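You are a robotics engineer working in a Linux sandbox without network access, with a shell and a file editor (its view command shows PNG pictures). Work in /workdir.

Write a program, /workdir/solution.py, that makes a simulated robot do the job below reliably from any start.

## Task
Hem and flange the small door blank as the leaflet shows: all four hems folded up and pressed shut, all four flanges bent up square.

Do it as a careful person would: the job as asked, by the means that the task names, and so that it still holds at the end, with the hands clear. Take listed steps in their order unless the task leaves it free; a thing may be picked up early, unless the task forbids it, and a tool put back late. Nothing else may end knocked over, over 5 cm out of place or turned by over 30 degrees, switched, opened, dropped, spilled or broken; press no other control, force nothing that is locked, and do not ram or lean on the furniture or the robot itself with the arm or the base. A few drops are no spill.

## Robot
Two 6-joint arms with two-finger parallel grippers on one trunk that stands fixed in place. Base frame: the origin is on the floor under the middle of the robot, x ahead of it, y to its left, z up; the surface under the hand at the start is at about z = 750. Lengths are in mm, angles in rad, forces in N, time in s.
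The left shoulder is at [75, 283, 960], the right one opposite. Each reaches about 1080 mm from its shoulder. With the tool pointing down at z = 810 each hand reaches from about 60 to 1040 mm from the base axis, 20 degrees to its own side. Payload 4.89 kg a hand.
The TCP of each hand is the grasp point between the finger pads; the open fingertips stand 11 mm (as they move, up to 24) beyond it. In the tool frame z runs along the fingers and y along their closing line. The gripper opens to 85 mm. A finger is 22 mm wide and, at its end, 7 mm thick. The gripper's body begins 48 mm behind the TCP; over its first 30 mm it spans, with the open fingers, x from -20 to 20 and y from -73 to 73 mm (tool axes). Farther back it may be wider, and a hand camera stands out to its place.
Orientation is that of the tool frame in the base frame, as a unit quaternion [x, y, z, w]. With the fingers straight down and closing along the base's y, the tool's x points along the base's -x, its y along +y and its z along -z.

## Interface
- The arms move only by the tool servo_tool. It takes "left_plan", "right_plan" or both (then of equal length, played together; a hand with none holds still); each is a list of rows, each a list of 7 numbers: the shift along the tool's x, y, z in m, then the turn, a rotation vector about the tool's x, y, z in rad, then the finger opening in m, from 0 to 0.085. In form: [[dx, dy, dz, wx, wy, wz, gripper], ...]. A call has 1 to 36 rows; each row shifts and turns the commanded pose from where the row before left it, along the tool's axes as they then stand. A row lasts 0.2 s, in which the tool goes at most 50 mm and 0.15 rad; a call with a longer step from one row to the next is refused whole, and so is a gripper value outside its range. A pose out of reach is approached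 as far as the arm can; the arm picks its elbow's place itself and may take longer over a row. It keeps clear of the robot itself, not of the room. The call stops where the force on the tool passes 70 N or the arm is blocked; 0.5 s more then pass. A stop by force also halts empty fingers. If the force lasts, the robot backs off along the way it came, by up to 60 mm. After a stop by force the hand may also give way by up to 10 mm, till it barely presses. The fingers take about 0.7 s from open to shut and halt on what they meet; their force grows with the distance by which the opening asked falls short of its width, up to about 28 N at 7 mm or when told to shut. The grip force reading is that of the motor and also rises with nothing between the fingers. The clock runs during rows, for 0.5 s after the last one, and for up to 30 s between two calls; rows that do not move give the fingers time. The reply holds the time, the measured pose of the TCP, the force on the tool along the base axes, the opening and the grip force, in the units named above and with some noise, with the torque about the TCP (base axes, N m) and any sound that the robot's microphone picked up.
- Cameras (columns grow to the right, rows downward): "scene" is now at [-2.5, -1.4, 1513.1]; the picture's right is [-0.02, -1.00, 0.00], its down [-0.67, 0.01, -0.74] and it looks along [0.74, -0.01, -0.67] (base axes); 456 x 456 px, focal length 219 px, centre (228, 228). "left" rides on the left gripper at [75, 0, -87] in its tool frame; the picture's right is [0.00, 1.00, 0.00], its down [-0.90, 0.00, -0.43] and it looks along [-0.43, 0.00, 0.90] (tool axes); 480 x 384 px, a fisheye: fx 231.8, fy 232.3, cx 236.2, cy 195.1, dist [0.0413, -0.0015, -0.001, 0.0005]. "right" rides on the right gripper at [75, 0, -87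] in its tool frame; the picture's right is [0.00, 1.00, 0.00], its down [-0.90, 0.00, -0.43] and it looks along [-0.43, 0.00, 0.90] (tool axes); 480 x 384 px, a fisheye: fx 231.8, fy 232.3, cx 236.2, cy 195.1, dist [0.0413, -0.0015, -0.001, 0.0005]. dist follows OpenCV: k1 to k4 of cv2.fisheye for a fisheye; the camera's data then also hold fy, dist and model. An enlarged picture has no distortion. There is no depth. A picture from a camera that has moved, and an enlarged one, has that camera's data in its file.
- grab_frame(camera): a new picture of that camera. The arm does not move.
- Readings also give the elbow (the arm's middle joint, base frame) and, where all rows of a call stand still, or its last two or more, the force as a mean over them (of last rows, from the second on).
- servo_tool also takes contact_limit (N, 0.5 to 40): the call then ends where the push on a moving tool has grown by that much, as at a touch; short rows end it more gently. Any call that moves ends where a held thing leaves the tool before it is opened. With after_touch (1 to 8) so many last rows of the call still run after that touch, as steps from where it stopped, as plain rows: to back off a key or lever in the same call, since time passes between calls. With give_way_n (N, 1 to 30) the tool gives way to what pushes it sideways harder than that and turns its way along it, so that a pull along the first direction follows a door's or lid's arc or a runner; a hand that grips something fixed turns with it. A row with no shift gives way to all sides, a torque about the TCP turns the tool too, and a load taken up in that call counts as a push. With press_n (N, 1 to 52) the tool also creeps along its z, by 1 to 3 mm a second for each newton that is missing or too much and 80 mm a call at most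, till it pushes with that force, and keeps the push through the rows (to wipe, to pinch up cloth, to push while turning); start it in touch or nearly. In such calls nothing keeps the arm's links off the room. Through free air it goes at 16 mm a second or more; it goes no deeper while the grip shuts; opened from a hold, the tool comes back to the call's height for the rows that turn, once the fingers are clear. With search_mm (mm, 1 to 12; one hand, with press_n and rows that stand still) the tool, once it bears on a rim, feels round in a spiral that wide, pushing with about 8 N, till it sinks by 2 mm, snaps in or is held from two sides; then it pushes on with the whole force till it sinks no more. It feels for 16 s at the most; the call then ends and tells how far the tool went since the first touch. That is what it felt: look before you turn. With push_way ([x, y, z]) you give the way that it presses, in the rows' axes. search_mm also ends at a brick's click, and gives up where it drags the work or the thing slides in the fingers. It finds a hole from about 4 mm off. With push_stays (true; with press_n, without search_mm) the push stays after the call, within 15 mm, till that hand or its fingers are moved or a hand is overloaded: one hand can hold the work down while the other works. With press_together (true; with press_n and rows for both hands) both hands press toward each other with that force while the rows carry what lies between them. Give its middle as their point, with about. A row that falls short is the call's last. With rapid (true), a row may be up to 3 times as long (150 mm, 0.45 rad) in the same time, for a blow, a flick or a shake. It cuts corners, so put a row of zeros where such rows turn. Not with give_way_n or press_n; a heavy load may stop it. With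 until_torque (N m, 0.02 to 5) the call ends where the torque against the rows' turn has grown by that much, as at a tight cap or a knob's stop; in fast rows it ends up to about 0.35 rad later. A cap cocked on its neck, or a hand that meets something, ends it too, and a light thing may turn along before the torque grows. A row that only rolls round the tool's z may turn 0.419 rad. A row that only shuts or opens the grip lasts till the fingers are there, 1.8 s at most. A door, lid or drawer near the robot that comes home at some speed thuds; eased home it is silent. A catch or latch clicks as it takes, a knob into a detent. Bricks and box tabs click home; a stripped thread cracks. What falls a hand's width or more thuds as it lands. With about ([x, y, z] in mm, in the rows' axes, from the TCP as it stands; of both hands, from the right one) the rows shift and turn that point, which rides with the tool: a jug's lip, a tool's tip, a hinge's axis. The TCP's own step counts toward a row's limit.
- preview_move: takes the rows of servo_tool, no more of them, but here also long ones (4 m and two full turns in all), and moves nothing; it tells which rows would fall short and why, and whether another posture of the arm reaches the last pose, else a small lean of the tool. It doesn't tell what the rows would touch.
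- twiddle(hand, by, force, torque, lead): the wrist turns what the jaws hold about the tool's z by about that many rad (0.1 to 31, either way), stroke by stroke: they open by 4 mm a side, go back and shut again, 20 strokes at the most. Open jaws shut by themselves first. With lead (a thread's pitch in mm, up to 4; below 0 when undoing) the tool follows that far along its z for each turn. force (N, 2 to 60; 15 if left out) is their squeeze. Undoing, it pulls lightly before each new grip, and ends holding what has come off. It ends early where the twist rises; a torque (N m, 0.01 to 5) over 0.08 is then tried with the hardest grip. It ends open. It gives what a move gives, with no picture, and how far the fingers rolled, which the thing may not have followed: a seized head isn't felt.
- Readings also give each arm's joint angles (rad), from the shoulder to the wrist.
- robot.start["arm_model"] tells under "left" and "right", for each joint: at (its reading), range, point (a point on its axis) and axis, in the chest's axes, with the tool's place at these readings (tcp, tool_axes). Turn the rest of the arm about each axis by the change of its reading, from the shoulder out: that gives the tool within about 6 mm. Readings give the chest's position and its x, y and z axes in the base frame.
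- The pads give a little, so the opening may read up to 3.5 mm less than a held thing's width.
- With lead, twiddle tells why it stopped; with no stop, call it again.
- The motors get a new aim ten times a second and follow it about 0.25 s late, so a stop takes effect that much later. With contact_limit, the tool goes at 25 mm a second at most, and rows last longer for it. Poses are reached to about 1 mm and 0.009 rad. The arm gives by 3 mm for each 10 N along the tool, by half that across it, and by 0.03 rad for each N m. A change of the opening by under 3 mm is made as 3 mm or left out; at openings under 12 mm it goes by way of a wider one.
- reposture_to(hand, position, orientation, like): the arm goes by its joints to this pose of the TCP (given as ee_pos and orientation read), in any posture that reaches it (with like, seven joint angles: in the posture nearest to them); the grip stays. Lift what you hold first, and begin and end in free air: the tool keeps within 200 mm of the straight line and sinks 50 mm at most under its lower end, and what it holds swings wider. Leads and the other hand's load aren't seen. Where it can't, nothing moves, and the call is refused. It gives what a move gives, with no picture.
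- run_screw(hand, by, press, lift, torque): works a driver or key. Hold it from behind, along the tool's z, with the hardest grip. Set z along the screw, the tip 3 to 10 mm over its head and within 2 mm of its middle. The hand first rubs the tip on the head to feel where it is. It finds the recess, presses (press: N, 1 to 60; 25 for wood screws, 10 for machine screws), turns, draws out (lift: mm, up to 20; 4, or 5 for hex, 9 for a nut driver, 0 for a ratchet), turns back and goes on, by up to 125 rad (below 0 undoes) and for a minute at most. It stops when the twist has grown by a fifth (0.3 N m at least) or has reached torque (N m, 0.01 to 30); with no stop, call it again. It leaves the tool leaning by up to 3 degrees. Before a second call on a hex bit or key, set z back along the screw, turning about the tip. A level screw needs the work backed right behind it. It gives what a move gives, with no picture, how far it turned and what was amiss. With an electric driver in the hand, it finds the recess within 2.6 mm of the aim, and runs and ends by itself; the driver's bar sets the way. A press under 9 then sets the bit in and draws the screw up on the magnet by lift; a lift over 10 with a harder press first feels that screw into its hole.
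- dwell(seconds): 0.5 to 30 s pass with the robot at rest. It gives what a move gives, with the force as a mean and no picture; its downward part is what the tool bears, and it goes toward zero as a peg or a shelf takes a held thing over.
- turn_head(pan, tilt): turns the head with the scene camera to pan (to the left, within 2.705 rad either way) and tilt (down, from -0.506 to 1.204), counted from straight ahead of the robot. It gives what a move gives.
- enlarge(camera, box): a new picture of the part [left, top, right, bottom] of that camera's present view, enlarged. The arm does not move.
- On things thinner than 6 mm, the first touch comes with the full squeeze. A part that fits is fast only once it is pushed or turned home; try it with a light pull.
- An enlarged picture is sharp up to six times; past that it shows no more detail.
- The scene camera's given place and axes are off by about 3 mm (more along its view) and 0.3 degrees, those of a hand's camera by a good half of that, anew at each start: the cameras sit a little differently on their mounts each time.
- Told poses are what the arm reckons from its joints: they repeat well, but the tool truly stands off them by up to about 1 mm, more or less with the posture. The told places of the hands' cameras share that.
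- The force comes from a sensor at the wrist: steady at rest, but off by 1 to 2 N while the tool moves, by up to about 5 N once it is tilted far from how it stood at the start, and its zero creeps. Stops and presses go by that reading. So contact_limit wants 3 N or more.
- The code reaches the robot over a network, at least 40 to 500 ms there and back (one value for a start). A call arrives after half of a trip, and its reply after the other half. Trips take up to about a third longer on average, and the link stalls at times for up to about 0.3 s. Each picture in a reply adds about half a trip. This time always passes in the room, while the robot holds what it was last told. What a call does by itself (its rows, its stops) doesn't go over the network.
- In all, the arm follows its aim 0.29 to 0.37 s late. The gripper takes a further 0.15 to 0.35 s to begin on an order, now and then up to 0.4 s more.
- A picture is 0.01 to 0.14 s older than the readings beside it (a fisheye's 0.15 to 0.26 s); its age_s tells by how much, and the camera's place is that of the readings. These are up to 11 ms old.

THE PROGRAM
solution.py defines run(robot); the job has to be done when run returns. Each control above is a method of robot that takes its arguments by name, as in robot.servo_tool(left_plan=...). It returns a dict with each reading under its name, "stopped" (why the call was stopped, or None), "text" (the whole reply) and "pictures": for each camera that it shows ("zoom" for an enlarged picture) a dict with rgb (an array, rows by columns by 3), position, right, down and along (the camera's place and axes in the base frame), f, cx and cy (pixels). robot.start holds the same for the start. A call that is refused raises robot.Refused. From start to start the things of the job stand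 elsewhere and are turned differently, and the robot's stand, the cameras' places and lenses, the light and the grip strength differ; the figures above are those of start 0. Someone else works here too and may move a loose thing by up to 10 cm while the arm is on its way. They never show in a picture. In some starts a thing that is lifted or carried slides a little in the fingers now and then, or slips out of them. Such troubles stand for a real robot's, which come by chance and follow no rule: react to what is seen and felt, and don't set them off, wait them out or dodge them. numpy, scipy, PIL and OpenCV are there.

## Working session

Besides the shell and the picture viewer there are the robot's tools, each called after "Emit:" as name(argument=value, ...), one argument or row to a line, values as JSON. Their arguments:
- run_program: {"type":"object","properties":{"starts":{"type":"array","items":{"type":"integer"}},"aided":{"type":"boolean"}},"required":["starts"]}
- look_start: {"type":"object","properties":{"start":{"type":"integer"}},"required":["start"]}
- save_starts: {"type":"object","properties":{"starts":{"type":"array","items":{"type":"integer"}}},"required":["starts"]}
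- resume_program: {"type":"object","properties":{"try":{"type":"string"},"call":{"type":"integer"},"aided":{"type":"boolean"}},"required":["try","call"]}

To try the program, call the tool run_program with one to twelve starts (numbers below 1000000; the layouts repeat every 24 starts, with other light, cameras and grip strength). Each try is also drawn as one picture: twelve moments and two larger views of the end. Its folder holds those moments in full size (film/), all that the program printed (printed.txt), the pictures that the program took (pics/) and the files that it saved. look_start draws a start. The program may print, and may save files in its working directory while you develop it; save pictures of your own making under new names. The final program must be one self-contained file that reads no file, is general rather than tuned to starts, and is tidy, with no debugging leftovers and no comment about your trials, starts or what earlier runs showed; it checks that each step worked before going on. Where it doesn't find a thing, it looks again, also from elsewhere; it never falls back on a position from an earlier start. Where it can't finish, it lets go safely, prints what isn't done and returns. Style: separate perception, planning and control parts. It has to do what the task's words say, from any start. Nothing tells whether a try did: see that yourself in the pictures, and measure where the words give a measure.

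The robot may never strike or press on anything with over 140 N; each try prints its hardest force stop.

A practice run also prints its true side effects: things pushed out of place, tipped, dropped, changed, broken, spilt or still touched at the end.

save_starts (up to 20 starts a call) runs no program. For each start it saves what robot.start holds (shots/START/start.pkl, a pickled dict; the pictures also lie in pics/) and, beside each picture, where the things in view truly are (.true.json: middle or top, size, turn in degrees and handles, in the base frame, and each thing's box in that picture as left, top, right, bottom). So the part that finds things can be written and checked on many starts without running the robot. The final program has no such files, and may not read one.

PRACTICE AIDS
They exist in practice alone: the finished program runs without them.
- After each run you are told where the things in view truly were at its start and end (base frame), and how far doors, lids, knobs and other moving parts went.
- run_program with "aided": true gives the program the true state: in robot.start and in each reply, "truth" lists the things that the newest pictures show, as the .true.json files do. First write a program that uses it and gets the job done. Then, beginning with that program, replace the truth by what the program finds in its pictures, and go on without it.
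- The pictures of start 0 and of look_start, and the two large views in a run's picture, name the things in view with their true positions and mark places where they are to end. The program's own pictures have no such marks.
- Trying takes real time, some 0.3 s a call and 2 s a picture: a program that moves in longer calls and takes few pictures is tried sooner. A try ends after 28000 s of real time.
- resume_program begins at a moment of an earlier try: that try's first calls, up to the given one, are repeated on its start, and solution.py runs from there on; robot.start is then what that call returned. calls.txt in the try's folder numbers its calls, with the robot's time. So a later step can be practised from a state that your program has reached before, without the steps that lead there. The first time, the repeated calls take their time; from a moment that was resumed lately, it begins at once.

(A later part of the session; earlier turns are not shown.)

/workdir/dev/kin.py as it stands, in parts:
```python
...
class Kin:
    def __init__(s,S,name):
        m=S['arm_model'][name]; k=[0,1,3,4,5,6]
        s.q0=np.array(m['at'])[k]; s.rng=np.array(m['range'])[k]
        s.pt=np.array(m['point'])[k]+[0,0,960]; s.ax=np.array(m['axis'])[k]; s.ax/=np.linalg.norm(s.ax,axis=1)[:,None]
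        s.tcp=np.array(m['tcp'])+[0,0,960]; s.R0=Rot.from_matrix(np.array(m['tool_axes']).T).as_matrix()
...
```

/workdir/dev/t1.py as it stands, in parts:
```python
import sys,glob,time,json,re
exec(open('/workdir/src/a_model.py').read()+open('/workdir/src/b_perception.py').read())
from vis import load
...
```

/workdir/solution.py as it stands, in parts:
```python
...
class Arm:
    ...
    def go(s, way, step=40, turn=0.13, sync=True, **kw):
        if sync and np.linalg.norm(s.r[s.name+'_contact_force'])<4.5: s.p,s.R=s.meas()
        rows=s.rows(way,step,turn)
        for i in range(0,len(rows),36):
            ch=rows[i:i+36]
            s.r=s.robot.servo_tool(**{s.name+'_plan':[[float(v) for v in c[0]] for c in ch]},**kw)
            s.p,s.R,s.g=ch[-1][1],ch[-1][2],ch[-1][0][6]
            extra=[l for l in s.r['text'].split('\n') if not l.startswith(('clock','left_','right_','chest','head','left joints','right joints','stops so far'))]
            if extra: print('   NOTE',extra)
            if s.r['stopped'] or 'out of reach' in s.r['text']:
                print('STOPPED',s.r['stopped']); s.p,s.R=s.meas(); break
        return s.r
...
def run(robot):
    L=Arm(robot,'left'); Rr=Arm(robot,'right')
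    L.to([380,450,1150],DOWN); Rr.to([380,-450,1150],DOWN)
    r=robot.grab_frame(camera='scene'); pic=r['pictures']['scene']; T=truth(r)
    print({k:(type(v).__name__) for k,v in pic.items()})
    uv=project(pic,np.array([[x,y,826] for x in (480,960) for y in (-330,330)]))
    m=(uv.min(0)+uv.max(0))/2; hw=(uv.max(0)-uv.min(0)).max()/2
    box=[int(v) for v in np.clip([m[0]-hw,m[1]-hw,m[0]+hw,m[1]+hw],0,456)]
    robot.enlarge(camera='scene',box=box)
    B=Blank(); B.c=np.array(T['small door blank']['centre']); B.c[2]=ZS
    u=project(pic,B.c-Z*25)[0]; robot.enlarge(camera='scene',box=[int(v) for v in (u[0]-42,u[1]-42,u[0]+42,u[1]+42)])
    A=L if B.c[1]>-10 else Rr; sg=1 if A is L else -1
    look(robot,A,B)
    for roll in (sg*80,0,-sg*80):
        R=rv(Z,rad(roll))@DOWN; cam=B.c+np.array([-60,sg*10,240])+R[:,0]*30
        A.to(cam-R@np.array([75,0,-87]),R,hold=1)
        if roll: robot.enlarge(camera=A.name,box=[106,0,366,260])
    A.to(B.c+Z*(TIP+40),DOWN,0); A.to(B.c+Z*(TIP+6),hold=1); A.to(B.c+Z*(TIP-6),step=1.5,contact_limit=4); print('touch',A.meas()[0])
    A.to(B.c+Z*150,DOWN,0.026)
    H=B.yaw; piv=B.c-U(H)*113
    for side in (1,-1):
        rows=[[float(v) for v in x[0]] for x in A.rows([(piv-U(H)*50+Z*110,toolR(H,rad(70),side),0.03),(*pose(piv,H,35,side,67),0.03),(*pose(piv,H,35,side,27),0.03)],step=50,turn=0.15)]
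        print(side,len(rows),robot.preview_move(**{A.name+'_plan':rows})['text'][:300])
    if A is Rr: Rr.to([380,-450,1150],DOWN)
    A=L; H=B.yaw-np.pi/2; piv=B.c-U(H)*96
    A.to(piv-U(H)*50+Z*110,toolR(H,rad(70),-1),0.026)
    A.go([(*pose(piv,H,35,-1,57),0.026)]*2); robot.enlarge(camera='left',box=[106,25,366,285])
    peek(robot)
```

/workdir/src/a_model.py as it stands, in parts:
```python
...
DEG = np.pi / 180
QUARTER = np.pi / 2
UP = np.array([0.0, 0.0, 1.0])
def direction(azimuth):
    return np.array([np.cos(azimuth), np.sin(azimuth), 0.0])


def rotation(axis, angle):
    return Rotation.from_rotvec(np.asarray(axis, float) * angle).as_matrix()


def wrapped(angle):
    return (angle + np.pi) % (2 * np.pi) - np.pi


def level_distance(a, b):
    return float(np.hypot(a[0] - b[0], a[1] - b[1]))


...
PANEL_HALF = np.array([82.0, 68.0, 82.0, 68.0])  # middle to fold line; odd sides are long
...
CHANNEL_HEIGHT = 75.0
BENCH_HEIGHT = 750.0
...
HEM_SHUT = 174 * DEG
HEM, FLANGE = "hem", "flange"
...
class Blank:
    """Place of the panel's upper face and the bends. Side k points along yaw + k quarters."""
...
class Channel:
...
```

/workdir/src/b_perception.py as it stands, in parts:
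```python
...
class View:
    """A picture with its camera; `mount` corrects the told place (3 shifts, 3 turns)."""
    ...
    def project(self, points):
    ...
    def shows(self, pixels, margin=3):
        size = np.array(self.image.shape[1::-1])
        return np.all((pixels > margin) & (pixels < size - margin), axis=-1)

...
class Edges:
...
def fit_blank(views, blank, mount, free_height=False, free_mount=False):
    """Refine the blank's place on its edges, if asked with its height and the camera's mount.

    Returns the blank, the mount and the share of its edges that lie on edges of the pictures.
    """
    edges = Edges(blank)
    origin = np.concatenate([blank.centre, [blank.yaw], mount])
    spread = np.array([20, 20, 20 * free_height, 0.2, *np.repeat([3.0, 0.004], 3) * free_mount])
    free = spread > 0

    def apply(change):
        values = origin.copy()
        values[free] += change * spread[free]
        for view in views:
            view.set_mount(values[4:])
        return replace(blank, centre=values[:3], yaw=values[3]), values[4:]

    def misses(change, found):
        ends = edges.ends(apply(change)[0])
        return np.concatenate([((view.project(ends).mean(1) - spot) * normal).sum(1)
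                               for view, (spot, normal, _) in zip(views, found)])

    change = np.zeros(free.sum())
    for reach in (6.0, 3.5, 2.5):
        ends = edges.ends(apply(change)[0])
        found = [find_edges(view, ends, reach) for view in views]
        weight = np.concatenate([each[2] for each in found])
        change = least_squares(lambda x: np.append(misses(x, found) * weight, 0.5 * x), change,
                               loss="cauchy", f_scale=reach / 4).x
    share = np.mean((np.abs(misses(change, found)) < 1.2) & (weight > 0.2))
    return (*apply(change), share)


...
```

```bash
cd /workdir/src; python - <<'E'
s=open('b_perception.py').read()
s=s.replace('''    share = np.mean((np.abs(misses(change, found)) < 1.2) & (weight > 0.2))
    return (*apply(change), share)
''','''    hits = np.sum((np.abs(misses(change, found)) < 1.2) & (weight > 0.2))
    in_view = sum(view.shows(view.project(ends)).all(1).sum() for view in views)
    return (*apply(change), hits / max(in_view, 0.7 * len(weight)))
''').replace("and the share of its edges that lie on edges of the pictures.","and the share of the edges in view that the pictures bear out.")
open('b_perception.py','w').write(s)
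E
cat > c_planning.py <<'E'
# --------------------------------------------------------------------------------------
# Planning
# --------------------------------------------------------------------------------------

FINGERTIP = 24.8  # shut fingertips beyond the TCP
CAMERA_IN_TOOL = np.array([75.0, 0.0, -87.0])
DOWNWARD = np.diag([-1.0, 1.0, -1.0])
UPRIGHT_REACH = 885.0  # of an upright tool at the work's height, from the arm's first axis
OVERHANG = {HEM: 15.0, FLANGE: 5.0}  # of a fold line beyond the channel, for pinching
LOW_PITCH, UPRIGHT, HEM_CARRIED, HEM_LEANT = 35 * DEG, 91 * DEG, 108 * DEG, 130 * DEG
PART_BENT = 45 * DEG  # stands for any bend between flat and upright


@dataclass(frozen=True)
class Pinch:
    """How a part is held: jaw openings, the TCP's distances from the fold, readings when held."""
    opening: float
    low_distance: float
    raised_distance: float
    seated_distance: float
    thinnest: float
    thickest: float


PINCHES = {HEM: Pinch(32.0, 27.0, 29.5, 30.0, 0.5, 2.6),
           FLANGE: Pinch(56.0, 28.0, 33.0, 31.0, 1.5, 4.2)}


@dataclass(frozen=True)
class Step:
    """One fold, with the blank's quarter turns on the channel before and after it."""
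    side: int
    part: str
    turns_before: int
    turns_after: int

    def __str__(self):
        return f"{('end', 'side')[self.side % 2]} {self.part} {self.side // 2 + 1}"


def plan_steps(blank, half_turn):
    """The folds in the leaflet's order; each ends by turning the next one to the robot."""
    front = round((np.pi - blank.yaw) / QUARTER)
    side = min((1, 3), key=lambda k: abs(wrapped(blank.azimuth(k) - 135 * DEG)))
    steps, turns = [], 0
    for index, part in enumerate([HEM] * 4 + [FLANGE] * 4):
        following = side if index == 7 else (side + 2 + index % 2) % 4
        turn = (0, 1, half_turn, -1)[(front - following - turns) % 4]
        steps.append(Step(side, part, turns, turns + turn))
        side, turns = following, turns + turn
    return steps


def placed(blank, channel, turns, side, part, overhang):
    """The blank square on the channel with a fold line this far beyond the channel's edge."""
    blank = replace(blank, centre=channel.centre, yaw=channel.yaw + turns * QUARTER)
    azimuth = blank.azimuth(side)
    shift = overhang - channel.overhang(blank.hinge(side, part), azimuth)
    return replace(blank, centre=blank.centre + direction(azimuth) * shift)


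def place_for_pinch(blank, channel, step):
    return placed(blank, channel, step.turns_before, step.side, step.part, OVERHANG[step.part])


def place_after_turn(blank, channel, step, following, arm_base):
    """A hem must lie on the channel to be pressed, else the next fold must overhang it."""
    if step.part == HEM:
        goal = placed(blank, channel, step.turns_after, step.side, HEM, -6.0)
    else:
        goal = place_for_pinch(blank, channel, following or step)
    outward = direction(goal.azimuth(step.side))
    wrist = goal.hinge(step.side, step.part) - outward * (10.0 if step.part == HEM else 0.0)
    excess = max(0.0, level_distance(wrist, arm_base) - UPRIGHT_REACH)
    nearer = np.array([-0.6, 0.85 * np.sign(arm_base[1]), 0.0])
    return replace(goal, centre=goal.centre + nearer * min(excess, 40.0))


def tool_axes(heading, pitch, camera_side):
    """Fingers along a heading and pitched down, closing in the upright plane through it."""
    along = direction(heading) * np.cos(pitch) - UP * np.sin(pitch)
    across = direction(heading + camera_side * QUARTER)
    return np.column_stack([across, np.cross(along, across), along])


def pinch_pose(blank, step, camera_side, pitch, distance):
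    """The tool aimed at the step's fold line, in the plane of a part bent up by `pitch`."""
    axes = tool_axes(blank.azimuth(step.side) + np.pi, pitch, camera_side)
    return blank.hinge(step.side, step.part) - axes[:, 2] * distance, axes


def camera_side_for(blank, step, turn):
    """The side for the hand's camera that keeps the wrist's roll small throughout a turn."""
    def widest_roll(camera_side):
        roll = wrapped(blank.azimuth(step.side) + camera_side * QUARTER)
        return max(abs(roll), abs(roll + turn)) - 0.5 * camera_side
    return min((1, -1), key=widest_roll)


def raising_path(blank, step, camera_side):
    pinch = PINCHES[step.part]
    distances = pinch.low_distance, pinch.raised_distance
    return [pinch_pose(blank, step, camera_side, pitch,
                       np.interp(pitch, [LOW_PITCH, LOW_PITCH + 30 * DEG], distances))
            for pitch in np.linspace(LOW_PITCH, UPRIGHT, 23)[1:]]


def turning_path(blank, goal, channel, step, camera_side, pitch):
    """Turn the blank by its raised part, a little aside from the leaflet; lean a hem over."""
    distance = PINCHES[step.part].seated_distance
    turn = goal.yaw - blank.yaw
    aside = channel.centre + [-15.0, 15.0, 0.0]
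    stops = np.array([blank.centre, aside, aside, goal.centre] if abs(turn) > 45 * DEG
                     else np.linspace(blank.centre, goal.centre, 4))
    carried = HEM_CARRIED if step.part == HEM else UPRIGHT
    path = []
    for share in np.linspace(0, 1, max(8, int(abs(turn) / 0.07)) + 1)[1:]:
        centre = np.array([np.interp(share, [0, 0.25, 0.6, 1], stops[:, i]) for i in range(3)])
        under_way = replace(blank, centre=centre, yaw=blank.yaw + turn * share)
        path.append(pinch_pose(under_way, step, camera_side,
                               np.interp(share, [0, 0.33], [pitch, carried]), distance))
    if step.part == HEM:
        path += [pinch_pose(goal, step, camera_side, lean, distance)
                 for lean in np.linspace(HEM_CARRIED, HEM_LEANT, 10)[1:]]
    return path


def press_pose(blank, side, inward, height):
    """Shut fingers upright, their width across a hem, the tips this high over the sheet."""
    azimuth = blank.azimuth(side)
    spot = blank.hinge(side, HEM) - direction(azimuth) * inward + UP * (FINGERTIP + height)
    return spot, tool_axes(azimuth + QUARTER, QUARTER, 1)


def viewing_pose(centre, arm_base, spin=0.0, back=90.0, height=270.0):
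    """The hand's camera over the blank, the whole rig leant toward the arm if that is far."""
    lean = np.clip((level_distance(centre, arm_base) - 780.0) / 435.0, 0.0, 0.25)
    axis = np.cross(UP, arm_base - centre)
    rig = rotation(axis / np.linalg.norm(axis), lean) @ rotation(UP, spin)
    axes = rig @ rotation([0, 1, 0], -10 * DEG) @ DOWNWARD
    return centre + rig @ [-back, 0.0, height] - axes @ CAMERA_IN_TOOL, axes


E
cat > d_control.py <<'E'
# --------------------------------------------------------------------------------------
# Control
# --------------------------------------------------------------------------------------

class Mishap(Exception):
    """Something went wrong that another attempt may mend."""


class Unfinished(Exception):
    """The job cannot be finished."""


class Hand:
    """One arm with its gripper and camera."""

    def __init__(self, robot, name):
        self.robot, self.name = robot, name
        self.reading = robot.start
        self.opening = min(robot.start[f"{name}_width"], 85.0)
        self.base = np.add(robot.start["chest position"], robot.start["arm_model"][name]["point"][0])
        self.mount = np.zeros(6)

    @property
    def pose(self):
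        return (np.array(self.reading[f"{self.name}_ee_pos"]),
                Rotation.from_quat(self.reading[f"{self.name}_orientation"]).as_matrix())

    @property
    def width(self):
        return self.reading[f"{self.name}_width"]

    @property
    def upward_force(self):
        return self.reading[f"{self.name}_contact_force"][2]

    def rows(self, path, stride):
        rows, (place, axes) = [], self.pose
        for goal, goal_axes in path:
            shift, turn = goal - place, Rotation.from_matrix(axes.T @ goal_axes).as_rotvec()
            count = int(max(np.linalg.norm(shift) / stride, np.linalg.norm(turn) / 0.13)) + 1
            for _ in range(count):
                row = [*axes.T @ shift / count / 1000, *turn / count, self.opening / 1000]
                rows.append([float(value) for value in row])
                axes = axes @ rotation(turn, 1 / count)
            place = goal
        return rows

    def move(self, path, opening=None, stride=40.0, settle=0, contact_limit=None):
        """Go through (place, axes) poses, `stride` mm a row at most. True if a touch ended it."""
        self.opening = self.opening if opening is None else opening
        rows = self.rows(list(path) + [path[-1]] * settle, stride)
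        options = {} if contact_limit is None else {"contact_limit": contact_limit}
        for first in range(0, len(rows), 36):
            self.reading = self.robot.servo_tool(
                **{f"{self.name}_plan": rows[first:first + 36]}, **options)
            if self.reading["stopped"] and contact_limit is not None:
                return True
            if self.reading["stopped"]:
                raise Mishap(f"the {self.name} arm was stopped: {self.reading['stopped']}")
            if "out of reach" in self.reading["text"]:
                raise Mishap(f"the {self.name} arm fell short")
        return False

    def set_jaws(self, opening):
        self.move([self.pose], opening, settle=1)

    def rise_to(self, height):
        place, axes = self.pose
        if place[2] < height - 2:
            self.move([(place + UP * (height - place[2]), axes)])

    def withdraw(self, opening):
        """Open the jaws and draw back along the fingers."""
        self.set_jaws(opening)
        place, axes = self.pose
        self.move([(place - axes[:, 2] * 35, axes)], stride=10.0)

    def park(self):
        self.rise_to(BENCH_HEIGHT + 250)
        self.move([(np.array([380.0, np.sign(self.base[1]) * 450, BENCH_HEIGHT + 400]), DOWNWARD)], 85.0)

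    def wide_view(self):
        return View(self.robot.grab_frame(camera=self.name)["pictures"][self.name], self.mount)

    def sharp_view(self, box=(106, 25, 366, 285)):
        return View(self.robot.enlarge(camera=self.name, box=list(box))["pictures"]["zoom"], self.mount)


class Job:
    """The folds one after the other, each checked by sight and touch before the next."""

    ATTEMPTS = 4
    SEEN = 0.6  # share of its edges at which the blank counts as seen

    def __init__(self, robot):
        self.robot = robot
        self.left, self.right = Hand(robot, "left"), Hand(robot, "right")
        self.hand = self.left
        self.blank = Blank(np.array([720.0, 0.0, BENCH_HEIGHT + CHANNEL_HEIGHT + 1]), 0.0)
        self.channel = None
        self.handled = False  # touched by the robot since it was last located
        self.steps, self.done = [], []

    def run(self):
        self.left.park()
        self.right.park()
        self.survey(90 * DEG)
        if level_distance(self.blank.centre, self.left.base) > UPRIGHT_REACH - 15:
            self.hand = self.right
        self.retry("measuring the blank", self.calibrate)
        self.channel = Channel(self.blank.centre, self.blank.yaw)
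        self.steps = plan_steps(self.blank, -2 if self.hand is self.left else 2)
        for step, following in zip(self.steps, self.steps[1:] + [None]):
            self.retry(step, lambda: self.fold(step, following))
            self.done.append(step)

    def retry(self, what, action):
        for _ in range(self.ATTEMPTS):
            try:
                return action()
            except Mishap as mishap:
                print(f"{what}: {mishap}")
                self.get_clear()
                self.locate()
        raise Unfinished(f"{what} failed {self.ATTEMPTS} times")

    def get_clear(self):
        """Let go and lift the hands off the work; the idle one goes aside."""
        for hand in (self.left, self.right):
            if hand.pose[0][2] < self.blank.centre[2] + 70:
                hand.withdraw(max(hand.opening, hand.width + 8))
            hand.rise_to(self.blank.centre[2] + 105)
        if self.hand is self.right:
            self.left.park()

    # Looking

    def survey(self, yaw_range):
        """Search the bench with the head's camera, turning the head if need be."""
        guess = self.blank
        for look in range(4):
            if look:
                bearing = (0.0, 0.5, -0.5)[look - 1]
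                self.robot.turn_head(pan=bearing, tilt=0.75)
                guess = replace(guess, centre=direction(bearing) * 720 + UP * guess.centre[2])
            whole = View(self.robot.grab_frame(camera="scene")["pictures"]["scene"])
            middle = np.clip(whole.project(guess.centre), 95, whole.image.shape[0] - 95)
            box = [int(value) for value in (*middle - 95, *middle + 95)]
            view = View(self.robot.enlarge(camera="scene", box=box)["pictures"]["zoom"])
            blank, share = detect_blank(view, guess, np.zeros(6), 300, yaw_range, cell=2.0, count=8)
            if share >= self.SEEN:
                self.blank = blank
                return
        raise Unfinished("the blank is not to be seen")

    def overview(self, spin=0.0):
        self.hand.rise_to(self.blank.centre[2] + 105)
        self.hand.move([viewing_pose(self.blank.centre, self.hand.base, spin)], 85.0, settle=1)
        return self.hand.sharp_view()

    def locate(self):
        """Find the blank from above; failing that from other sides, then with the head."""
        before = self.blank
        for look, spin in enumerate(np.array([0, 40, -40, 0, 40, -40]) * DEG):
            if look == 3:
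                self.hand.park()
                self.survey(40 * DEG)
            blank, share = detect_blank(self.overview(spin), self.blank, self.hand.mount, 110, 36 * DEG,
                                        free_height=self.channel is None)
            if share >= self.SEEN:
                well_framed = level_distance(blank.centre, self.blank.centre) < 30
                self.blank = blank
                if well_framed:
                    break
        else:
            raise Unfinished("the blank is not to be seen")
        if self.channel and not self.handled and level_distance(before.centre, blank.centre) > 6:
            turn = blank.yaw - before.yaw
            centre = blank.centre + rotation(UP, turn) @ (self.channel.centre - before.centre)
            self.channel = Channel(centre, self.channel.yaw + turn)
        self.handled = False

    def confirm(self, hand):
        """A last glance before touching: the blank must still lie where it was seen."""
        view = hand.wide_view()
        near, _, near_share = fit_blank([view], self.blank, hand.mount)
        best, best_share = detect_blank(view, self.blank, hand.mount, 110, 15 * DEG)
        self.debug_confirm(view, near, near_share, best, best_share)
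        if best_share < near_share + 0.1:
            best = near
        if level_distance(best.centre, self.blank.centre) > 6:
            raise Mishap("the blank has been moved")

    def calibrate(self):
        """Feel the blank's height, and find the camera's true mount from three sides."""
        hand = self.hand
        self.locate()
        on_sheet = self.blank.centre + UP * FINGERTIP
        hand.move([(on_sheet + UP * 50, DOWNWARD)], 0.0, settle=1)
        self.confirm(hand)
        hand.move([(on_sheet + UP * 10, DOWNWARD)], stride=15.0, settle=1)
        if not hand.move([(on_sheet - UP * 10, DOWNWARD)], stride=1.5, contact_limit=4):
            raise Mishap("the fingers did not meet the blank")
        height = hand.pose[0][2] - FINGERTIP
        self.blank = replace(self.blank, centre=np.append(self.blank.centre[:2], height))
        views = [self.overview(spin * DEG) for spin in (60, -60, 0)]
        blank, mount, share = fit_blank(views, self.blank, np.zeros(6), free_mount=True)
        if share < self.SEEN or np.linalg.norm(mount[:3]) > 10:
            raise Mishap("the pictures of the blank disagree")
        self.blank, hand.mount = blank, mount

    # Folding

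    def fold(self, step, following):
        """Carry out a step, from however far an earlier attempt at it got."""
        if self.blank.bends(step.part)[step.side] < UPRIGHT:
            self.present(step)
        goal = place_after_turn(self.blank, self.channel, step, following, self.hand.base)
        wanted = HEM_LEANT if step.part == HEM else UPRIGHT
        bend = self.blank.bends(step.part)[step.side]
        if bend < wanted or not self.lies_at(goal):
            self.bend_and_turn(step, goal)
            self.locate()
            if not self.lies_at(goal):
                raise Mishap("the blank slid in the fingers")
        if step.part == HEM:
            self.press(step.side)

    def lies_at(self, goal):
        return (level_distance(self.blank.centre, goal.centre) < 10
                and abs(self.blank.yaw - goal.yaw) < 8 * DEG)

    def present(self, step):
        """Have the part overhang the channel, sliding the blank under the fingertips."""
        for _ in range(self.ATTEMPTS):
            goal = place_for_pinch(self.blank, self.channel, step)
            overhang = self.channel.overhang(self.blank.hinge(step.side, step.part),
                                             self.blank.azimuth(step.side))
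            if overhang > 1 and level_distance(self.blank.centre, goal.centre) < 17:
                return
            self.slide(goal)
            self.locate()
        raise Unfinished("the blank does not slide on the channel")

    def slide(self, goal):
        hand = self.hand
        start, end = self.blank.centre + UP * FINGERTIP, goal.centre + UP * FINGERTIP
        hand.move([(start + UP * 50, DOWNWARD)], 0.0, settle=1)
        self.confirm(hand)
        self.handled = True
        hand.move([(start + UP * 4, DOWNWARD)], stride=12.0)
        path = [start, start - UP * 3.5, start - UP * 3.5, end - UP * 3.5, end - UP * 3.5, end + UP * 10]
        hand.move([(place, DOWNWARD) for place in path], stride=5.0)
        self.blank = replace(self.blank, centre=goal.centre)

    def bend_and_turn(self, step, goal):
        camera_side = camera_side_for(self.blank, step, goal.yaw - self.blank.yaw)
        bends = self.blank.bends(step.part)
        at_left = np.sin(self.blank.azimuth(step.side)) > 0.7
        if bends[step.side] >= UPRIGHT:
            pitch = self.take_from_above(step, camera_side)
        elif at_left and self.hand is self.right:
            self.right.park()
            self.raise_part(self.left, step, camera_side)
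            self.get_clear()
            self.locate()
            pitch = self.take_from_above(step, camera_side)
        else:
            pitch = self.raise_part(self.hand, step, camera_side)
        self.turn(step, goal, camera_side, pitch)
        self.hand.withdraw(8.0)

    def pinch(self, hand, step, thickest=None):
        """Shut the jaws, or check shut ones: the part must be between the pads."""
        if hand.opening > 0:
            hand.set_jaws(0.0)
        pinch = PINCHES[step.part]
        if not pinch.thinnest <= hand.width <= (thickest or pinch.thickest):
            raise Mishap(f"the {step.part} is not held: the jaws read {hand.width:.1f} mm")

    def raise_part(self, hand, step, camera_side):
        """Pinch an overhanging part and swing it upright. Ends holding it; gives the pitch."""
        blank, pinch = self.blank, PINCHES[step.part]
        bends = blank.bends(step.part)
        above = blank.hinge(step.side, step.part) + direction(blank.azimuth(step.side)) * 50 + UP * 110
        hand.move([(above, pinch_pose(blank, step, camera_side, 70 * DEG, 0)[1])], pinch.opening)
        hand.move([pinch_pose(blank, step, camera_side, LOW_PITCH, pinch.low_distance + 50)], settle=1)
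        self.confirm(hand)
        self.handled = True
        hand.move([pinch_pose(blank, step, camera_side, LOW_PITCH, pinch.low_distance)],
                  stride=12.0, settle=1)
        bends[step.side] = PART_BENT
        self.pinch(hand, step, thickest=12.0)
        hand.move(raising_path(blank, step, camera_side), settle=1)
        self.pinch(hand, step)
        bends[step.side] = UPRIGHT
        hand.set_jaws(10.0)
        hand.move([pinch_pose(blank, step, camera_side, UPRIGHT, pinch.seated_distance)], settle=1)
        self.pinch(hand, step)
        return UPRIGHT

    def take_from_above(self, step, camera_side):
        """Pinch a part that stands up already. Gives the pitch."""
        hand, distance = self.hand, PINCHES[step.part].seated_distance
        pitch = 100 * DEG if step.part == HEM else UPRIGHT
        hand.move([pinch_pose(self.blank, step, camera_side, pitch, distance + 70)], 24.0, settle=1)
        self.confirm(hand)
        self.handled = True
        hand.move([pinch_pose(self.blank, step, camera_side, pitch, distance)], stride=12.0, settle=1)
        self.blank.bends(step.part)[step.side] = pitch
        self.pinch(hand, step)
        return pitch

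    def turn(self, step, goal, camera_side, pitch):
        hand, start = self.hand, self.blank
        try:
            hand.move(turning_path(start, goal, self.channel, step, camera_side, pitch), settle=1)
        finally:
            place, axes = hand.pose
            azimuth = np.arctan2(axes[1, 0], axes[0, 0]) + camera_side * QUARTER
            midway = (start.yaw + goal.yaw) / 2
            held = replace(start, yaw=midway + wrapped(azimuth - step.side * QUARTER - midway))
            hinge = place + axes[:, 2] * PINCHES[step.part].seated_distance
            shift = (hinge - held.hinge(step.side, step.part)) * [1, 1, 0]
            self.blank = replace(held, centre=held.centre + shift)
        self.pinch(hand, step)
        if step.part == HEM:
            self.blank.hem[step.side] = HEM_LEANT

    def press(self, side):
        """Press a leaning hem shut. It is, if the tips got down while they covered its edge."""
        hand, blank = self.hand, self.blank
        hand.move([press_pose(blank, side, 9, 60)], 0.0, settle=1)
        self.confirm(hand)
        self.handled = True
        hand.move([press_pose(blank, side, 9, 15)], stride=15.0, settle=1)
        hand.move([press_pose(blank, side, 9, 6), press_pose(blank, side, 10, 2),
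                   press_pose(blank, side, 10, -9)], stride=1.5, settle=2)
        tips = hand.pose[0] - UP * FINGERTIP
        gap = tips[2] - blank.centre[2]
        self.debug_press(gap)
        hand.move([press_pose(blank, side, 10, 30)], stride=10.0)
        if gap > 8:
            blank.hem[side] = HEM_CARRIED
        self.locate()
        inward = (self.blank.hinge(side, HEM) - tips) @ direction(self.blank.azimuth(side))
        if gap > 2.2 or not 4 < inward < 18:
            raise Mishap(f"the hem is not shut: the tips got to {gap:.1f} mm, {inward:.0f} mm in")
        self.blank.hem[side] = HEM_SHUT


def run(robot):
    job = Job(robot)
    try:
        job.run()
    except (Mishap, Unfinished, robot.Refused) as reason:
        left_over = [str(step) for step in job.steps if step not in job.done] or ["all folds"]
        print(f"Stopped: {reason}. Not done: {', '.join(left_over)}.")
    else:
        print("All four hems are shut and all four flanges are square.")
    try:
        job.get_clear()
        job.hand.park()
    except (Mishap, robot.Refused) as reason:
        print(f"The hands could not be parked: {reason}.")
E
cat > ../dev/hook.py <<'E'


# ---- dev logging
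np.set_printoptions(precision=1, suppress=True, linewidth=200)
import pickle
NAMES = ['hinge', 'left', 'lock', 'right']
LOG = []
def _short(n): return n.replace(' of the small door blank', '').replace(' side', '').replace(' end', '')
class _Spy:
    def __init__(s, robot): s._r = robot; s.T = {}; s.n = 0; s.last = robot.start
    def __getattr__(s, k):
        v = getattr(s._r, k)
        if k in ('start', 'Refused') or not callable(v): return v
        def f(**kw):
            r = v(**kw); s.n += 1; s.last = r
            if k in ('grab_frame', 'enlarge'): s.T = {_short(t['name']): t for t in r.get('truth', [])}
            extra = [l for l in r['text'].split('\n') if not l.startswith(('clock', 'left_', 'right_', 'chest', 'head', 'left joints', 'right joints', 'stops so far'))]
            if k == 'servo_tool' and (extra or r['stopped']): print('   NOTE', s.n, r['stopped'], [e[:160] for e in extra])
            return r
        return f
def _truepose(T):
    pts = []; loc = []
    for k, n in enumerate(NAMES):
        if n + ' flange' in T: pts.append(T[n + ' flange']['pivot'][:2]); loc.append(direction(k * QUARTER)[:2] * PANEL_HALF[k])
        if n + ' hem' in T and n + ' flange' in T and abs(T[n + ' flange']['now']) < 3: pts.append(T[n + ' hem']['pivot'][:2]); loc.append(direction(k * QUARTER)[:2] * (PANEL_HALF[k] + 28))
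    if len(pts) < 3: return None
    pts = np.array(pts) @ [1, 1j]; loc = np.array(loc) @ [1, 1j]
    rot = np.sum((pts - pts.mean()) * np.conj(loc - loc.mean())); rot /= abs(rot); c = pts.mean() - rot * loc.mean()
    return np.array([c.real, c.imag]), np.angle(rot)
def _err(job, b):
    t = _truepose(job.robot.T)
    return 'err %s %.1f' % (b.centre[:2] - t[0], wrapped(b.yaw - t[1]) / DEG) if t else ''
def _bends(T):
    return ' '.join('%s%d=%.1f' % (p[0], k, T[n + ' ' + p]['now']) for p in ('hem', 'flange') for k, n in enumerate(NAMES) if n + ' ' + p in T and abs(T[n + ' ' + p]['now']) > 0.3 and T[n + ' ' + p]['now'] != 174)
_share = [0]
_detect = detect_blank
def detect_blank(*a, **k):
    r = _detect(*a, **k); _share[0] = r[1]; return r
def _keep(job, kind, **k):
    import copy
    b = job.blank
    LOG.append(dict(kind=kind, n=job.robot.n, T=job.robot.T, centre=b.centre.copy(), yaw=b.yaw, hem=b.hem.copy(), flange=b.flange.copy(), mount=job.hand.mount.copy(), **k))
    pickle.dump(LOG, open('log.pkl', 'wb'))
def _after(cls, name, fn):
    orig = getattr(cls, name)
    def f(self, *a, **k):
        r = orig(self, *a, **k); fn(self, *a, **k); return r
    setattr(cls, name, f)
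def _p_loc(j, *a):
    ch = j.robot.T.get('channel offcut')
    print(' #%d t%.0f LOC' % (j.robot.n, j.robot.last['clock']), j.blank.centre, '%.1f sh%.2f' % (j.blank.yaw / DEG, _share[0]), _err(j, j.blank), _bends(j.robot.T), ('ch %s' % (np.array(ch['centre'][:2]) - j.channel.centre[:2])) if ch and j.channel else '')
    _keep(j, 'locate')
_after(Job, 'locate', _p_loc)
_after(Job, 'survey', _p_loc)
_after(Job, 'calibrate', lambda j: print('CAL', j.hand.name, j.blank.centre, _err(j, j.blank), j.hand.mount[:3], j.hand.mount[3:] * 1000))
_pin = Job.pinch
def _pinch(j, hand, step, thickest=None):
    try: _pin(j, hand, step, thickest)
    finally: print('   w%.1f' % hand.width, np.array(hand.reading[hand.name + '_contact_force']).round(0), end='')
Job.pinch = _pinch
_fold = Job.fold
def _f(j, step, following):
    print('==', step, step.side, j.hand.name); _fold(j, step, following)
Job.fold = _f
def _dc(j, view, near, ns, best, bs):
    print('   #%d CONF' % j.robot.n, (near.centre - j.blank.centre)[:2], '%.2f' % ns, (best.centre - j.blank.centre)[:2], '%.2f' % bs); _keep(j, 'confirm')
Job.debug_confirm = _dc
Job.debug_press = lambda j, gap: print('   gap %.1f F' % gap, j.hand.reading[j.hand.name + '_contact_force'])
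_run = run
def run(robot):
    _run(_Spy(robot))
E
cat > ../dev/build.sh <<'E'
cd /workdir; cat src/a_model.py src/b_perception.py src/c_planning.py src/d_control.py "$@" > solution.py; python -c "import solution"
E
sh ../dev/build.sh dev/hook.py; cd /workdir; python - <<'E'
from solution import *
for ht in (-2,2):
  for y in (0.1,1.5,-1.5): print([(s.side,s.part[0],s.turns_after-s.turns_before) for s in plan_steps(Blank(np.zeros(3),y),ht)])
b=Blank(np.array([700,0,826.]),0.05); ch=Channel(b.centre,b.yaw); S=plan_steps(b,-2)
for s,f in zip(S,S[1:]+[None]):
    p=place_for_pinch(b,ch,s); g=place_after_turn(b,ch,s,f,np.array([60,420,960.]))
    print(s,p.centre-b.centre,g.centre-b.centre,camera_side_for(p,s,g.yaw-p.yaw))
E
```

```text
[(1, 'h', -1), (3, 'h', 1), (2, 'h', -2), (0, 'h', 1), (3, 'f', -2), (1, 'f', 1), (0, 'f', -2), (2, 'f', 0)]
[(1, 'h', -2), (3, 'h', 1), (2, 'h', -2), (0, 'h', 1), (3, 'f', -2), (1, 'f', 1), (0, 'f', -2), (2, 'f', 0)]
[(3, 'h', -2), (1, 'h', 1), (0, 'h', -2), (2, 'h', 1), (1, 'f', -2), (3, 'f', 1), (2, 'f', -2), (0, 'f', 0)]
[(1, 'h', -1), (3, 'h', 1), (2, 'h', 2), (0, 'h', 1), (3, 'f', 2), (1, 'f', 1), (0, 'f', 2), (2, 'f', 0)]
[(1, 'h', 2), (3, 'h', 1), (2, 'h', 2), (0, 'h', 1), (3, 'f', 2), (1, 'f', 1), (0, 'f', 2), (2, 'f', 0)]
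[(3, 'h', 2), (1, 'h', 1), (0, 'h', 2), (2, 'h', 1), (1, 'f', 2), (3, 'f', 1), (2, 'f', 2), (0, 'f', 0)]
side hem 1 [  0.7 -14.5   0. ] [-22.   -1.1   0. ] -1
side hem 2 [1. 0. 0.] [-1.8 35.5  0. ] 1
end hem 2 [15.   0.7  0. ] [-36.   -1.8   0. ] -1
end hem 1 [15.   0.7  0. ] [-2.5 49.4  0. ] 1
side flange 2 [-17.   -0.8   0. ] [-17.   -0.8   0. ] -1
side flange 1 [-17.   -0.8   0. ] [-3.  -0.1  0. ] 1
end flange 1 [-3.  -0.1  0. ] [-3.  -0.1  0. ] -1
end flange 2 [-3.  -0.1  0. ] [-3.  -0.1  0. ] 1
```

Emit:
run_program(
  starts=[3],
  aided=true,
)

```text
start 3: the program crashed; ended at 6 s after 4 calls; force stops 0; side effects: none; picture: runs/013_start3/film.png
truly, at the start (base frame, mm): right side hem of the small door blank middle [671.0, -5.0, 826.0], turned to -0.0 degrees (shut 0.0, open 90.0); right side flange of the small door blank middle [670.0, 17.0, 826.0], turned to -0.0 degrees (shut 0.0, open 90.0); lock end hem of the small door blank middle [550.0, 94.0, 826.0], turned to -0.0 degrees (shut 0.0, open 90.0); lock end flange of the small door blank middle [571.0, 95.0, 826.0], turned to -0.0 degrees (shut 0.0, open 90.0); small door blank middle [667.0, 98.0, 826.0], turned -88.0 degrees; left side hem of the small door blank middle [663.0, 201.0, 826.0], turned to -0.0 degrees (shut 0.0, open 90.0); left side flange of the small door blank middle [664.0, 180.0, 826.0], turned to -0.0 degrees (shut 0.0, open 90.0); channel offcut middle [667.0, 98.0, 787.0], turned -88.0 degrees; cotton rag middle [724.0, 363.0, 765.0], its own corners [[723.0, 423.0, 751.0], [821.0, 371.0, 755.0], [752.0, 303.0, 761.0], [607.0, 409.0, 751.0]], 36% lying open; hinge end flange of the small door blank middle [763.0, 102.0, 826.0], turned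 to -0.0 degrees (shut 0.0, open 90.0); hinge end hem of the small door blank middle [784.0, 103.0, 826.0], turned to -0.0 degrees (shut 0.0, open 90.0); leaflet middle [841.0, -294.0, 883.0], turned -108.0 degrees
truly, at the end (base frame, mm): 
truly, parts that move: right side hem of the small door blank turns from 0 (shut) to 90 (open) degrees: -0 at the start, -0 to -0 on the way, -0 at the end; right side flange of the small door blank turns from 0 (shut) to 90 (open) degrees: -0 at the start, -0 to -0 on the way, -0 at the end; lock end hem of the small door blank turns from 0 (shut) to 90 (open) degrees: -0 at the start, -0 to -0 on the way, -0 at the end; lock end flange of the small door blank turns from 0 (shut) to 90 (open) degrees: -0 at the start, -0 to -0 on the way, -0 at the end; left side hem of the small door blank turns from 0 (shut) to 90 (open) degrees: -0 at the start, -0 to -0 on the way, -0 at the end; left side flange of the small door blank turns from 0 (shut) to 90 (open) degrees: -0 at the start, -0 to -0 on the way, -0 at the end; hinge end flange of the small door blank turns from 0 (shut) to 90 (open) degrees: -0 at the start, -0 to -0 on the way, -0 at the end; hinge end hem of the small door blank turns from 0 (shut) to 90 (open) degrees: -0 at the start, -0 to -0 on the way, -0 at the end
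Traceback (most recent call last):
  File "solution.py", line 868, in run
    _run(_Spy(robot))
    ~~~~^^^^^^^^^^^^^
  File "solution.py", line 787, in run
    job.run()
    ~~~~~~~^^
  File "solution.py", line 539, in run
    self.survey(90 * DEG)
    ~~~~~~~~~~~^^^^^^^^^^
  File "solution.py", line 844, in f
    r = orig(self, *a, **k); fn(self, *a, **k); return r
                             ~~^^^^^^^^^^^^^^^
  File "solution.py", line 848, in _p_loc
    print(' #%d t%.0f LOC' % (j.robot.n, j.robot.last['clock']), j.blank.centre, '%.1f sh%.2f' % (j.blank.yaw / DEG, _share[0]), _err(j, j.blank), _bends(j.robot.T), ('ch %s' % (np.array(ch['centre'][:2]) - j.channel.centre[:2])) if ch and j.channel else '')
                                         ~~~~~~~~~~~~^^^^^^^^^
KeyError: 'clock'
```

```bash
cd /workdir; sed -i "s/s.n += 1; s.last = r/s.n += 1; s.last = r if 'clock' in r else s.last/" dev/hook.py; sh dev/build.sh dev/hook.py
```

```text
(no output)
```

Emit:
run_program(
  starts=[3],
  aided=true,
)

```text
start 3: the program ran to its end; ended at 478 s after 201 calls; force stops 0; side effects: none; picture: runs/014_start3/film.png
truly, at the start (base frame, mm): right side hem of the small door blank middle [671.0, -5.0, 826.0], turned to -0.0 degrees (shut 0.0, open 90.0); right side flange of the small door blank middle [670.0, 17.0, 826.0], turned to -0.0 degrees (shut 0.0, open 90.0); lock end hem of the small door blank middle [550.0, 94.0, 826.0], turned to -0.0 degrees (shut 0.0, open 90.0); lock end flange of the small door blank middle [571.0, 95.0, 826.0], turned to -0.0 degrees (shut 0.0, open 90.0); small door blank middle [667.0, 98.0, 826.0], turned -88.0 degrees; left side hem of the small door blank middle [663.0, 201.0, 826.0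], turned to -0.0 degrees (shut 0.0, open 90.0); left side flange of the small door blank middle [664.0, 180.0, 826.0], turned to -0.0 degrees (shut 0.0, open 90.0); channel offcut middle [667.0, 98.0, 787.0], turned -88.0 degrees; cotton rag middle [724.0, 363.0, 765.0], its own corners [[723.0, 423.0, 751.0], [821.0, 371.0, 755.0], [752.0, 303.0, 761.0], [607.0, 409.0, 751.0]], 36% lying open; hinge end flange of the small door blank middle [763.0, 102.0, 826.0], turned to -0.0 degrees (shut 0.0, open 90.0); hinge end hem of the small door blank middle [784.0, 103.0, 826.0], turned to -0.0 degrees (shut 0.0, open 90.0); leaflet middle [841.0, -294.0, 883.0], turned -108.0 degrees
truly, at the end (base frame, mm): 
truly, parts that move: right side hem of the small door blank turns from 0 (shut) to 90 (open) degrees: -0 at the start, -0 to 174 on the way, 174 at the end; right side flange of the small door blank turns from 0 (shut) to 90 (open) degrees: -0 at the start, -0.2 to 90.1 on the way, 90.1 at the end; lock end hem of the small door blank turns from 0 (shut) to 90 (open) degrees: -0 at the start, -0 to 174 on the way, 174 at the end; lock end flange of the small door blank turns from 0 (shut) to 90 (open) degrees: -0 at the start, -0.1 to 89.7 on the way, 89.7 at the end; left side hem of the small door blank turns from 0 (shut) to 90 (open) degrees: -0 at the start, -0 to 174 on the way, 174 at the end; left side flange of the small door blank turns from 0 (shut) to 90 (open) degrees: -0 at the start, -0.2 to 90 on the way, 90 at the end; hinge end flange of the small door blank turns from 0 (shut) to 90 (open) degrees: -0 at the start, -0.1 to 90 on the way, 90 at the end; hinge end hem of the small door blank turns from 0 (shut) to 90 (open) degrees: -0 at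 the start, -0 to 174 on the way, 174 at the end
6 sh0.94 err [ 0.1 -0.8] -0.5 h3=127.8 ch [-0.3  0.3]
   #64 CONF [1.2 0.3] 0.88 [1.2 0.3] 0.88
   gap 1.3 F [-3.6, 4.0, 23.5]
 #70 t157 LOC [665.8 134.3 825.7] 1.4 sh0.90 err [ 0.8 -0.8] -0.3  ch [-0.3  0.3]
== end hem 2 2 left
   #72 CONF [-0.7  0.3] 0.79 [-0.9  0.4] 0.79
 #77 t170 LOC [682.5  99.7 825.7] -0.6 sh0.89 err [ 0.2 -0.6] -0.3  ch [-0.3  0.3]
   #80 CONF [-0.7 -1.3] 0.72 [-0.7 -1.3] 0.71
   w1.6 [-1.  3.  4.]   w1.2 [-2.  1.  4.]   w1.2 [0. 0. 0.]   w1.2 [-0.  3.  0.] #93 t215 LOC [626.5  97.5 825.7] -178.4 sh0.95 err [ 0.2 -0.5] -0.5 h2=127.0 ch [-0.3  0.3]
   #95 CONF [-0.7  0.6] 0.61 [-0.7  0.6] 0.61
   gap 1.1 F [-6.1, 2.4, 22.9]
 #101 t231 LOC [631.5  95.7 825.7] -177.7 sh0.94 err [-0.  -0.4] -0.5  ch [-0.3  0.3]
== end hem 1 0 left
   #103 CONF [0.  0.4] 0.76 [-0.6  0.4] 0.78
 #108 t246 LOC [680.7  97.1 825.7] -177.9 sh0.92 err [-0.3 -0.4] -0.3  ch [-0.3  0.3]
   #111 CONF [ 2.8 -0.6] 0.62 [ 2.8 -0.6] 0.61
   w1.6 [-1.  4.  4.]   w1.2 [-0.  1.  4.]   w1.2 [ 0.  0. -0.]   w1.6 [0. 1. 2.] #123 t284 LOC [668.4 150.5 825.7] -88.5 sh0.84 err [-0.1 -0.5] -0.3 h0=123.3 f0=0.8 ch [-0.3  0.3]
   #125 CONF [0.8 0.4] 0.71 [1.7 0.5] 0.74
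   gap 1.2 F [-1.8, 1.9, 22.6]
 #131 t303 LOC [668.3 145.3 825.7] -88.7 sh0.88 err [ 0.3 -0.7] -0.3 f0=0.6 ch [-0.3  0.3]
== side flange 2 3 left
   #133 CONF [-0.2  0.2] 0.74 [-0.2  0.2] 0.74
 #138 t317 LOC [650.8  98.5 825.7] -88.5 sh0.86 err [ 0.1 -0.5] -0.3 f0=0.6 ch [-0.3  0.3]
   #141 CONF [-0.4 -0.3] 0.78 [-0.4 -0.3] 0.78
   w6.8 [-1.  3.  2.]   w2.8 [0. 0. 1.]   w2.4 [ 0.  1. -0.]   w2.8 [1. 1. 3.] #154 t360 LOC [651.7  96.9 825.7] -268.4 sh0.89 err [ 0.7 -0.3] -0.4 f0=0.6 f3=90.1 ch [-0.3  0.3]
== side flange 1 1 left
   #157 CONF [ 2.2 -0.1] 0.88 [ 2.3 -0.1] 0.88
   w5.6 [-1.  3.  1.]   w2.4 [ 0. -0. -0.]   w2.8 [1. 0. 1.]   w2.8 [0. 0. 1.] #169 t396 LOC [667.5  97.2 825.7] -178.8 sh0.92 err [ 0.5 -0.7] -0.5 f0=0.6 f1=90.0 f3=90.1 ch [-0.3  0.3]
== end flange 1 0 left
   #172 CONF [-0.5 -1.5] 0.68 [-0.5 -1.5] 0.69
   w6.0 [-1.  4.  1.]   w2.8 [-1.  1.  1.]   w2.8 [0. 0. 0.]   w2.4 [0. 0. 0.] #185 t440 LOC [665.1  98.1 825.7] -358.1 sh0.93 err [ 1.1 -0.2] -0.5 f0=90.0 f1=90.0 f3=90.1 ch [-0.3  0.3]
== end flange 2 2 left
   #188 CONF [2.1 0. ] 0.80 [ 2.1 -0. ] 0.80
   w5.6 [-0.  4.  2.]   w2.8 [1. 0. 1.]   w2.8 [1. 0. 0.]   w2.8 [0. 1. 0.] #200 t474 LOC [664.6  96.  825.7] -358.3 sh0.90 err [0.3 0. ] -0.4 f0=90.0 f1=90.0 f2=89.7 f3=90.1 ch [-0.3  0.3]
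All four hems are shut and all four flanges are square.
```

```bash
cd /workdir; head -20 runs/014_start3/printed.txt | cut -c1-200; python - <<'E'
s=open('dev/hook.py').read()
s=s.replace("import pickle\n","import pickle\n_print = print\ndef print(*a, **k):\n    with open('dev.txt', 'a') as f: _print(*a, file=f, **k)\n    if str(a[0]).startswith(('Stopped', 'All four', 'The hands', 'side ', 'end ', 'measuring')): _print(*a, **k)\n")
open('dev/hook.py','w').write(s)
E
sh dev/build.sh dev/hook.py; ls runs/014_start3
```

```text
 #4 t5 LOC [658.6  99.7 826. ] 2.8 sh0.88   
 #6 t11 LOC [667.5  99.  829.7] 2.0 sh0.99 err [0.5 0.8] -0.4  
   #8 CONF [ 0.2 -0.2] 0.75 [ 0.1 -0.1] 0.78
   NOTE 10 stopped in row 13 (left hand): the force on the tool changed by as much as was asked; the commanded pose now lies on the row's line, as far along as the tool got ["stopped in row 13 (left h
CAL left [667.3  97.7 825.7] err [ 0.3 -0.5] -0.5 [ 1.7 -2.   3.1] [ 1.1 -9.6 -2.5]
== side hem 1 1 left
   #20 CONF [-1.   0.4] 0.71 [-1.1  0.4] 0.71
   w1.2 [0. 1. 4.]   w1.2 [0. 1. 3.]   w1.2 [ 0. -0.  0.]   w1.2 [-0.  2.  0.] #32 t71 LOC [639.6  99.3 825.7] -88.6 sh0.89 err [-0.2 -0.6] -0.4 h1=127.4 ch [-0.3  0.3]
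   #34 CONF [-0.3  0.7] 0.88 [-0.4  0.8] 0.86
   gap 1.1 F [-4.7, 0.9, 23.1]
 #40 t88 LOC [645.1 100.  825.7] -88.4 sh0.95 err [ 0.1 -0.3] -0.5  ch [-0.3  0.3]
== side hem 2 3 left
   #42 CONF [ 0.  -0.1] 0.79 [-0.7 -0.2] 0.79
 #47 t100 LOC [665.1  97.7 825.7] -88.4 sh0.94 err [-0.1 -1.1] -0.3  ch [-0.3  0.3]
   #50 CONF [3.  0.4] 0.58 [3.  0.4] 0.58
   w1.6 [-1.  3.  3.]   w1.2 [-1.  1.  4.]   w1.2 [ 0. -1. -0.]   w1.2 [ 0.  1. -0.] #62 t138 LOC [664.6 139.2 825.7] 1.6 sh0.94 err [ 0.1 -0.8] -0.5 h3=127.8 ch [-0.3  0.3]
   #64 CONF [1.2 0.3] 0.88 [1.2 0.3] 0.88
   gap 1.3 F [-3.6, 4.0, 23.5]
 #70 t157 LOC [665.8 134.3 825.7] 1.4 sh0.90 err [ 0.8 -0.8] -0.3  ch [-0.3  0.3]
== end hem 2 2 left
calls.txt
film
film.png
log.pkl
pics
printed.txt
solution.py
```

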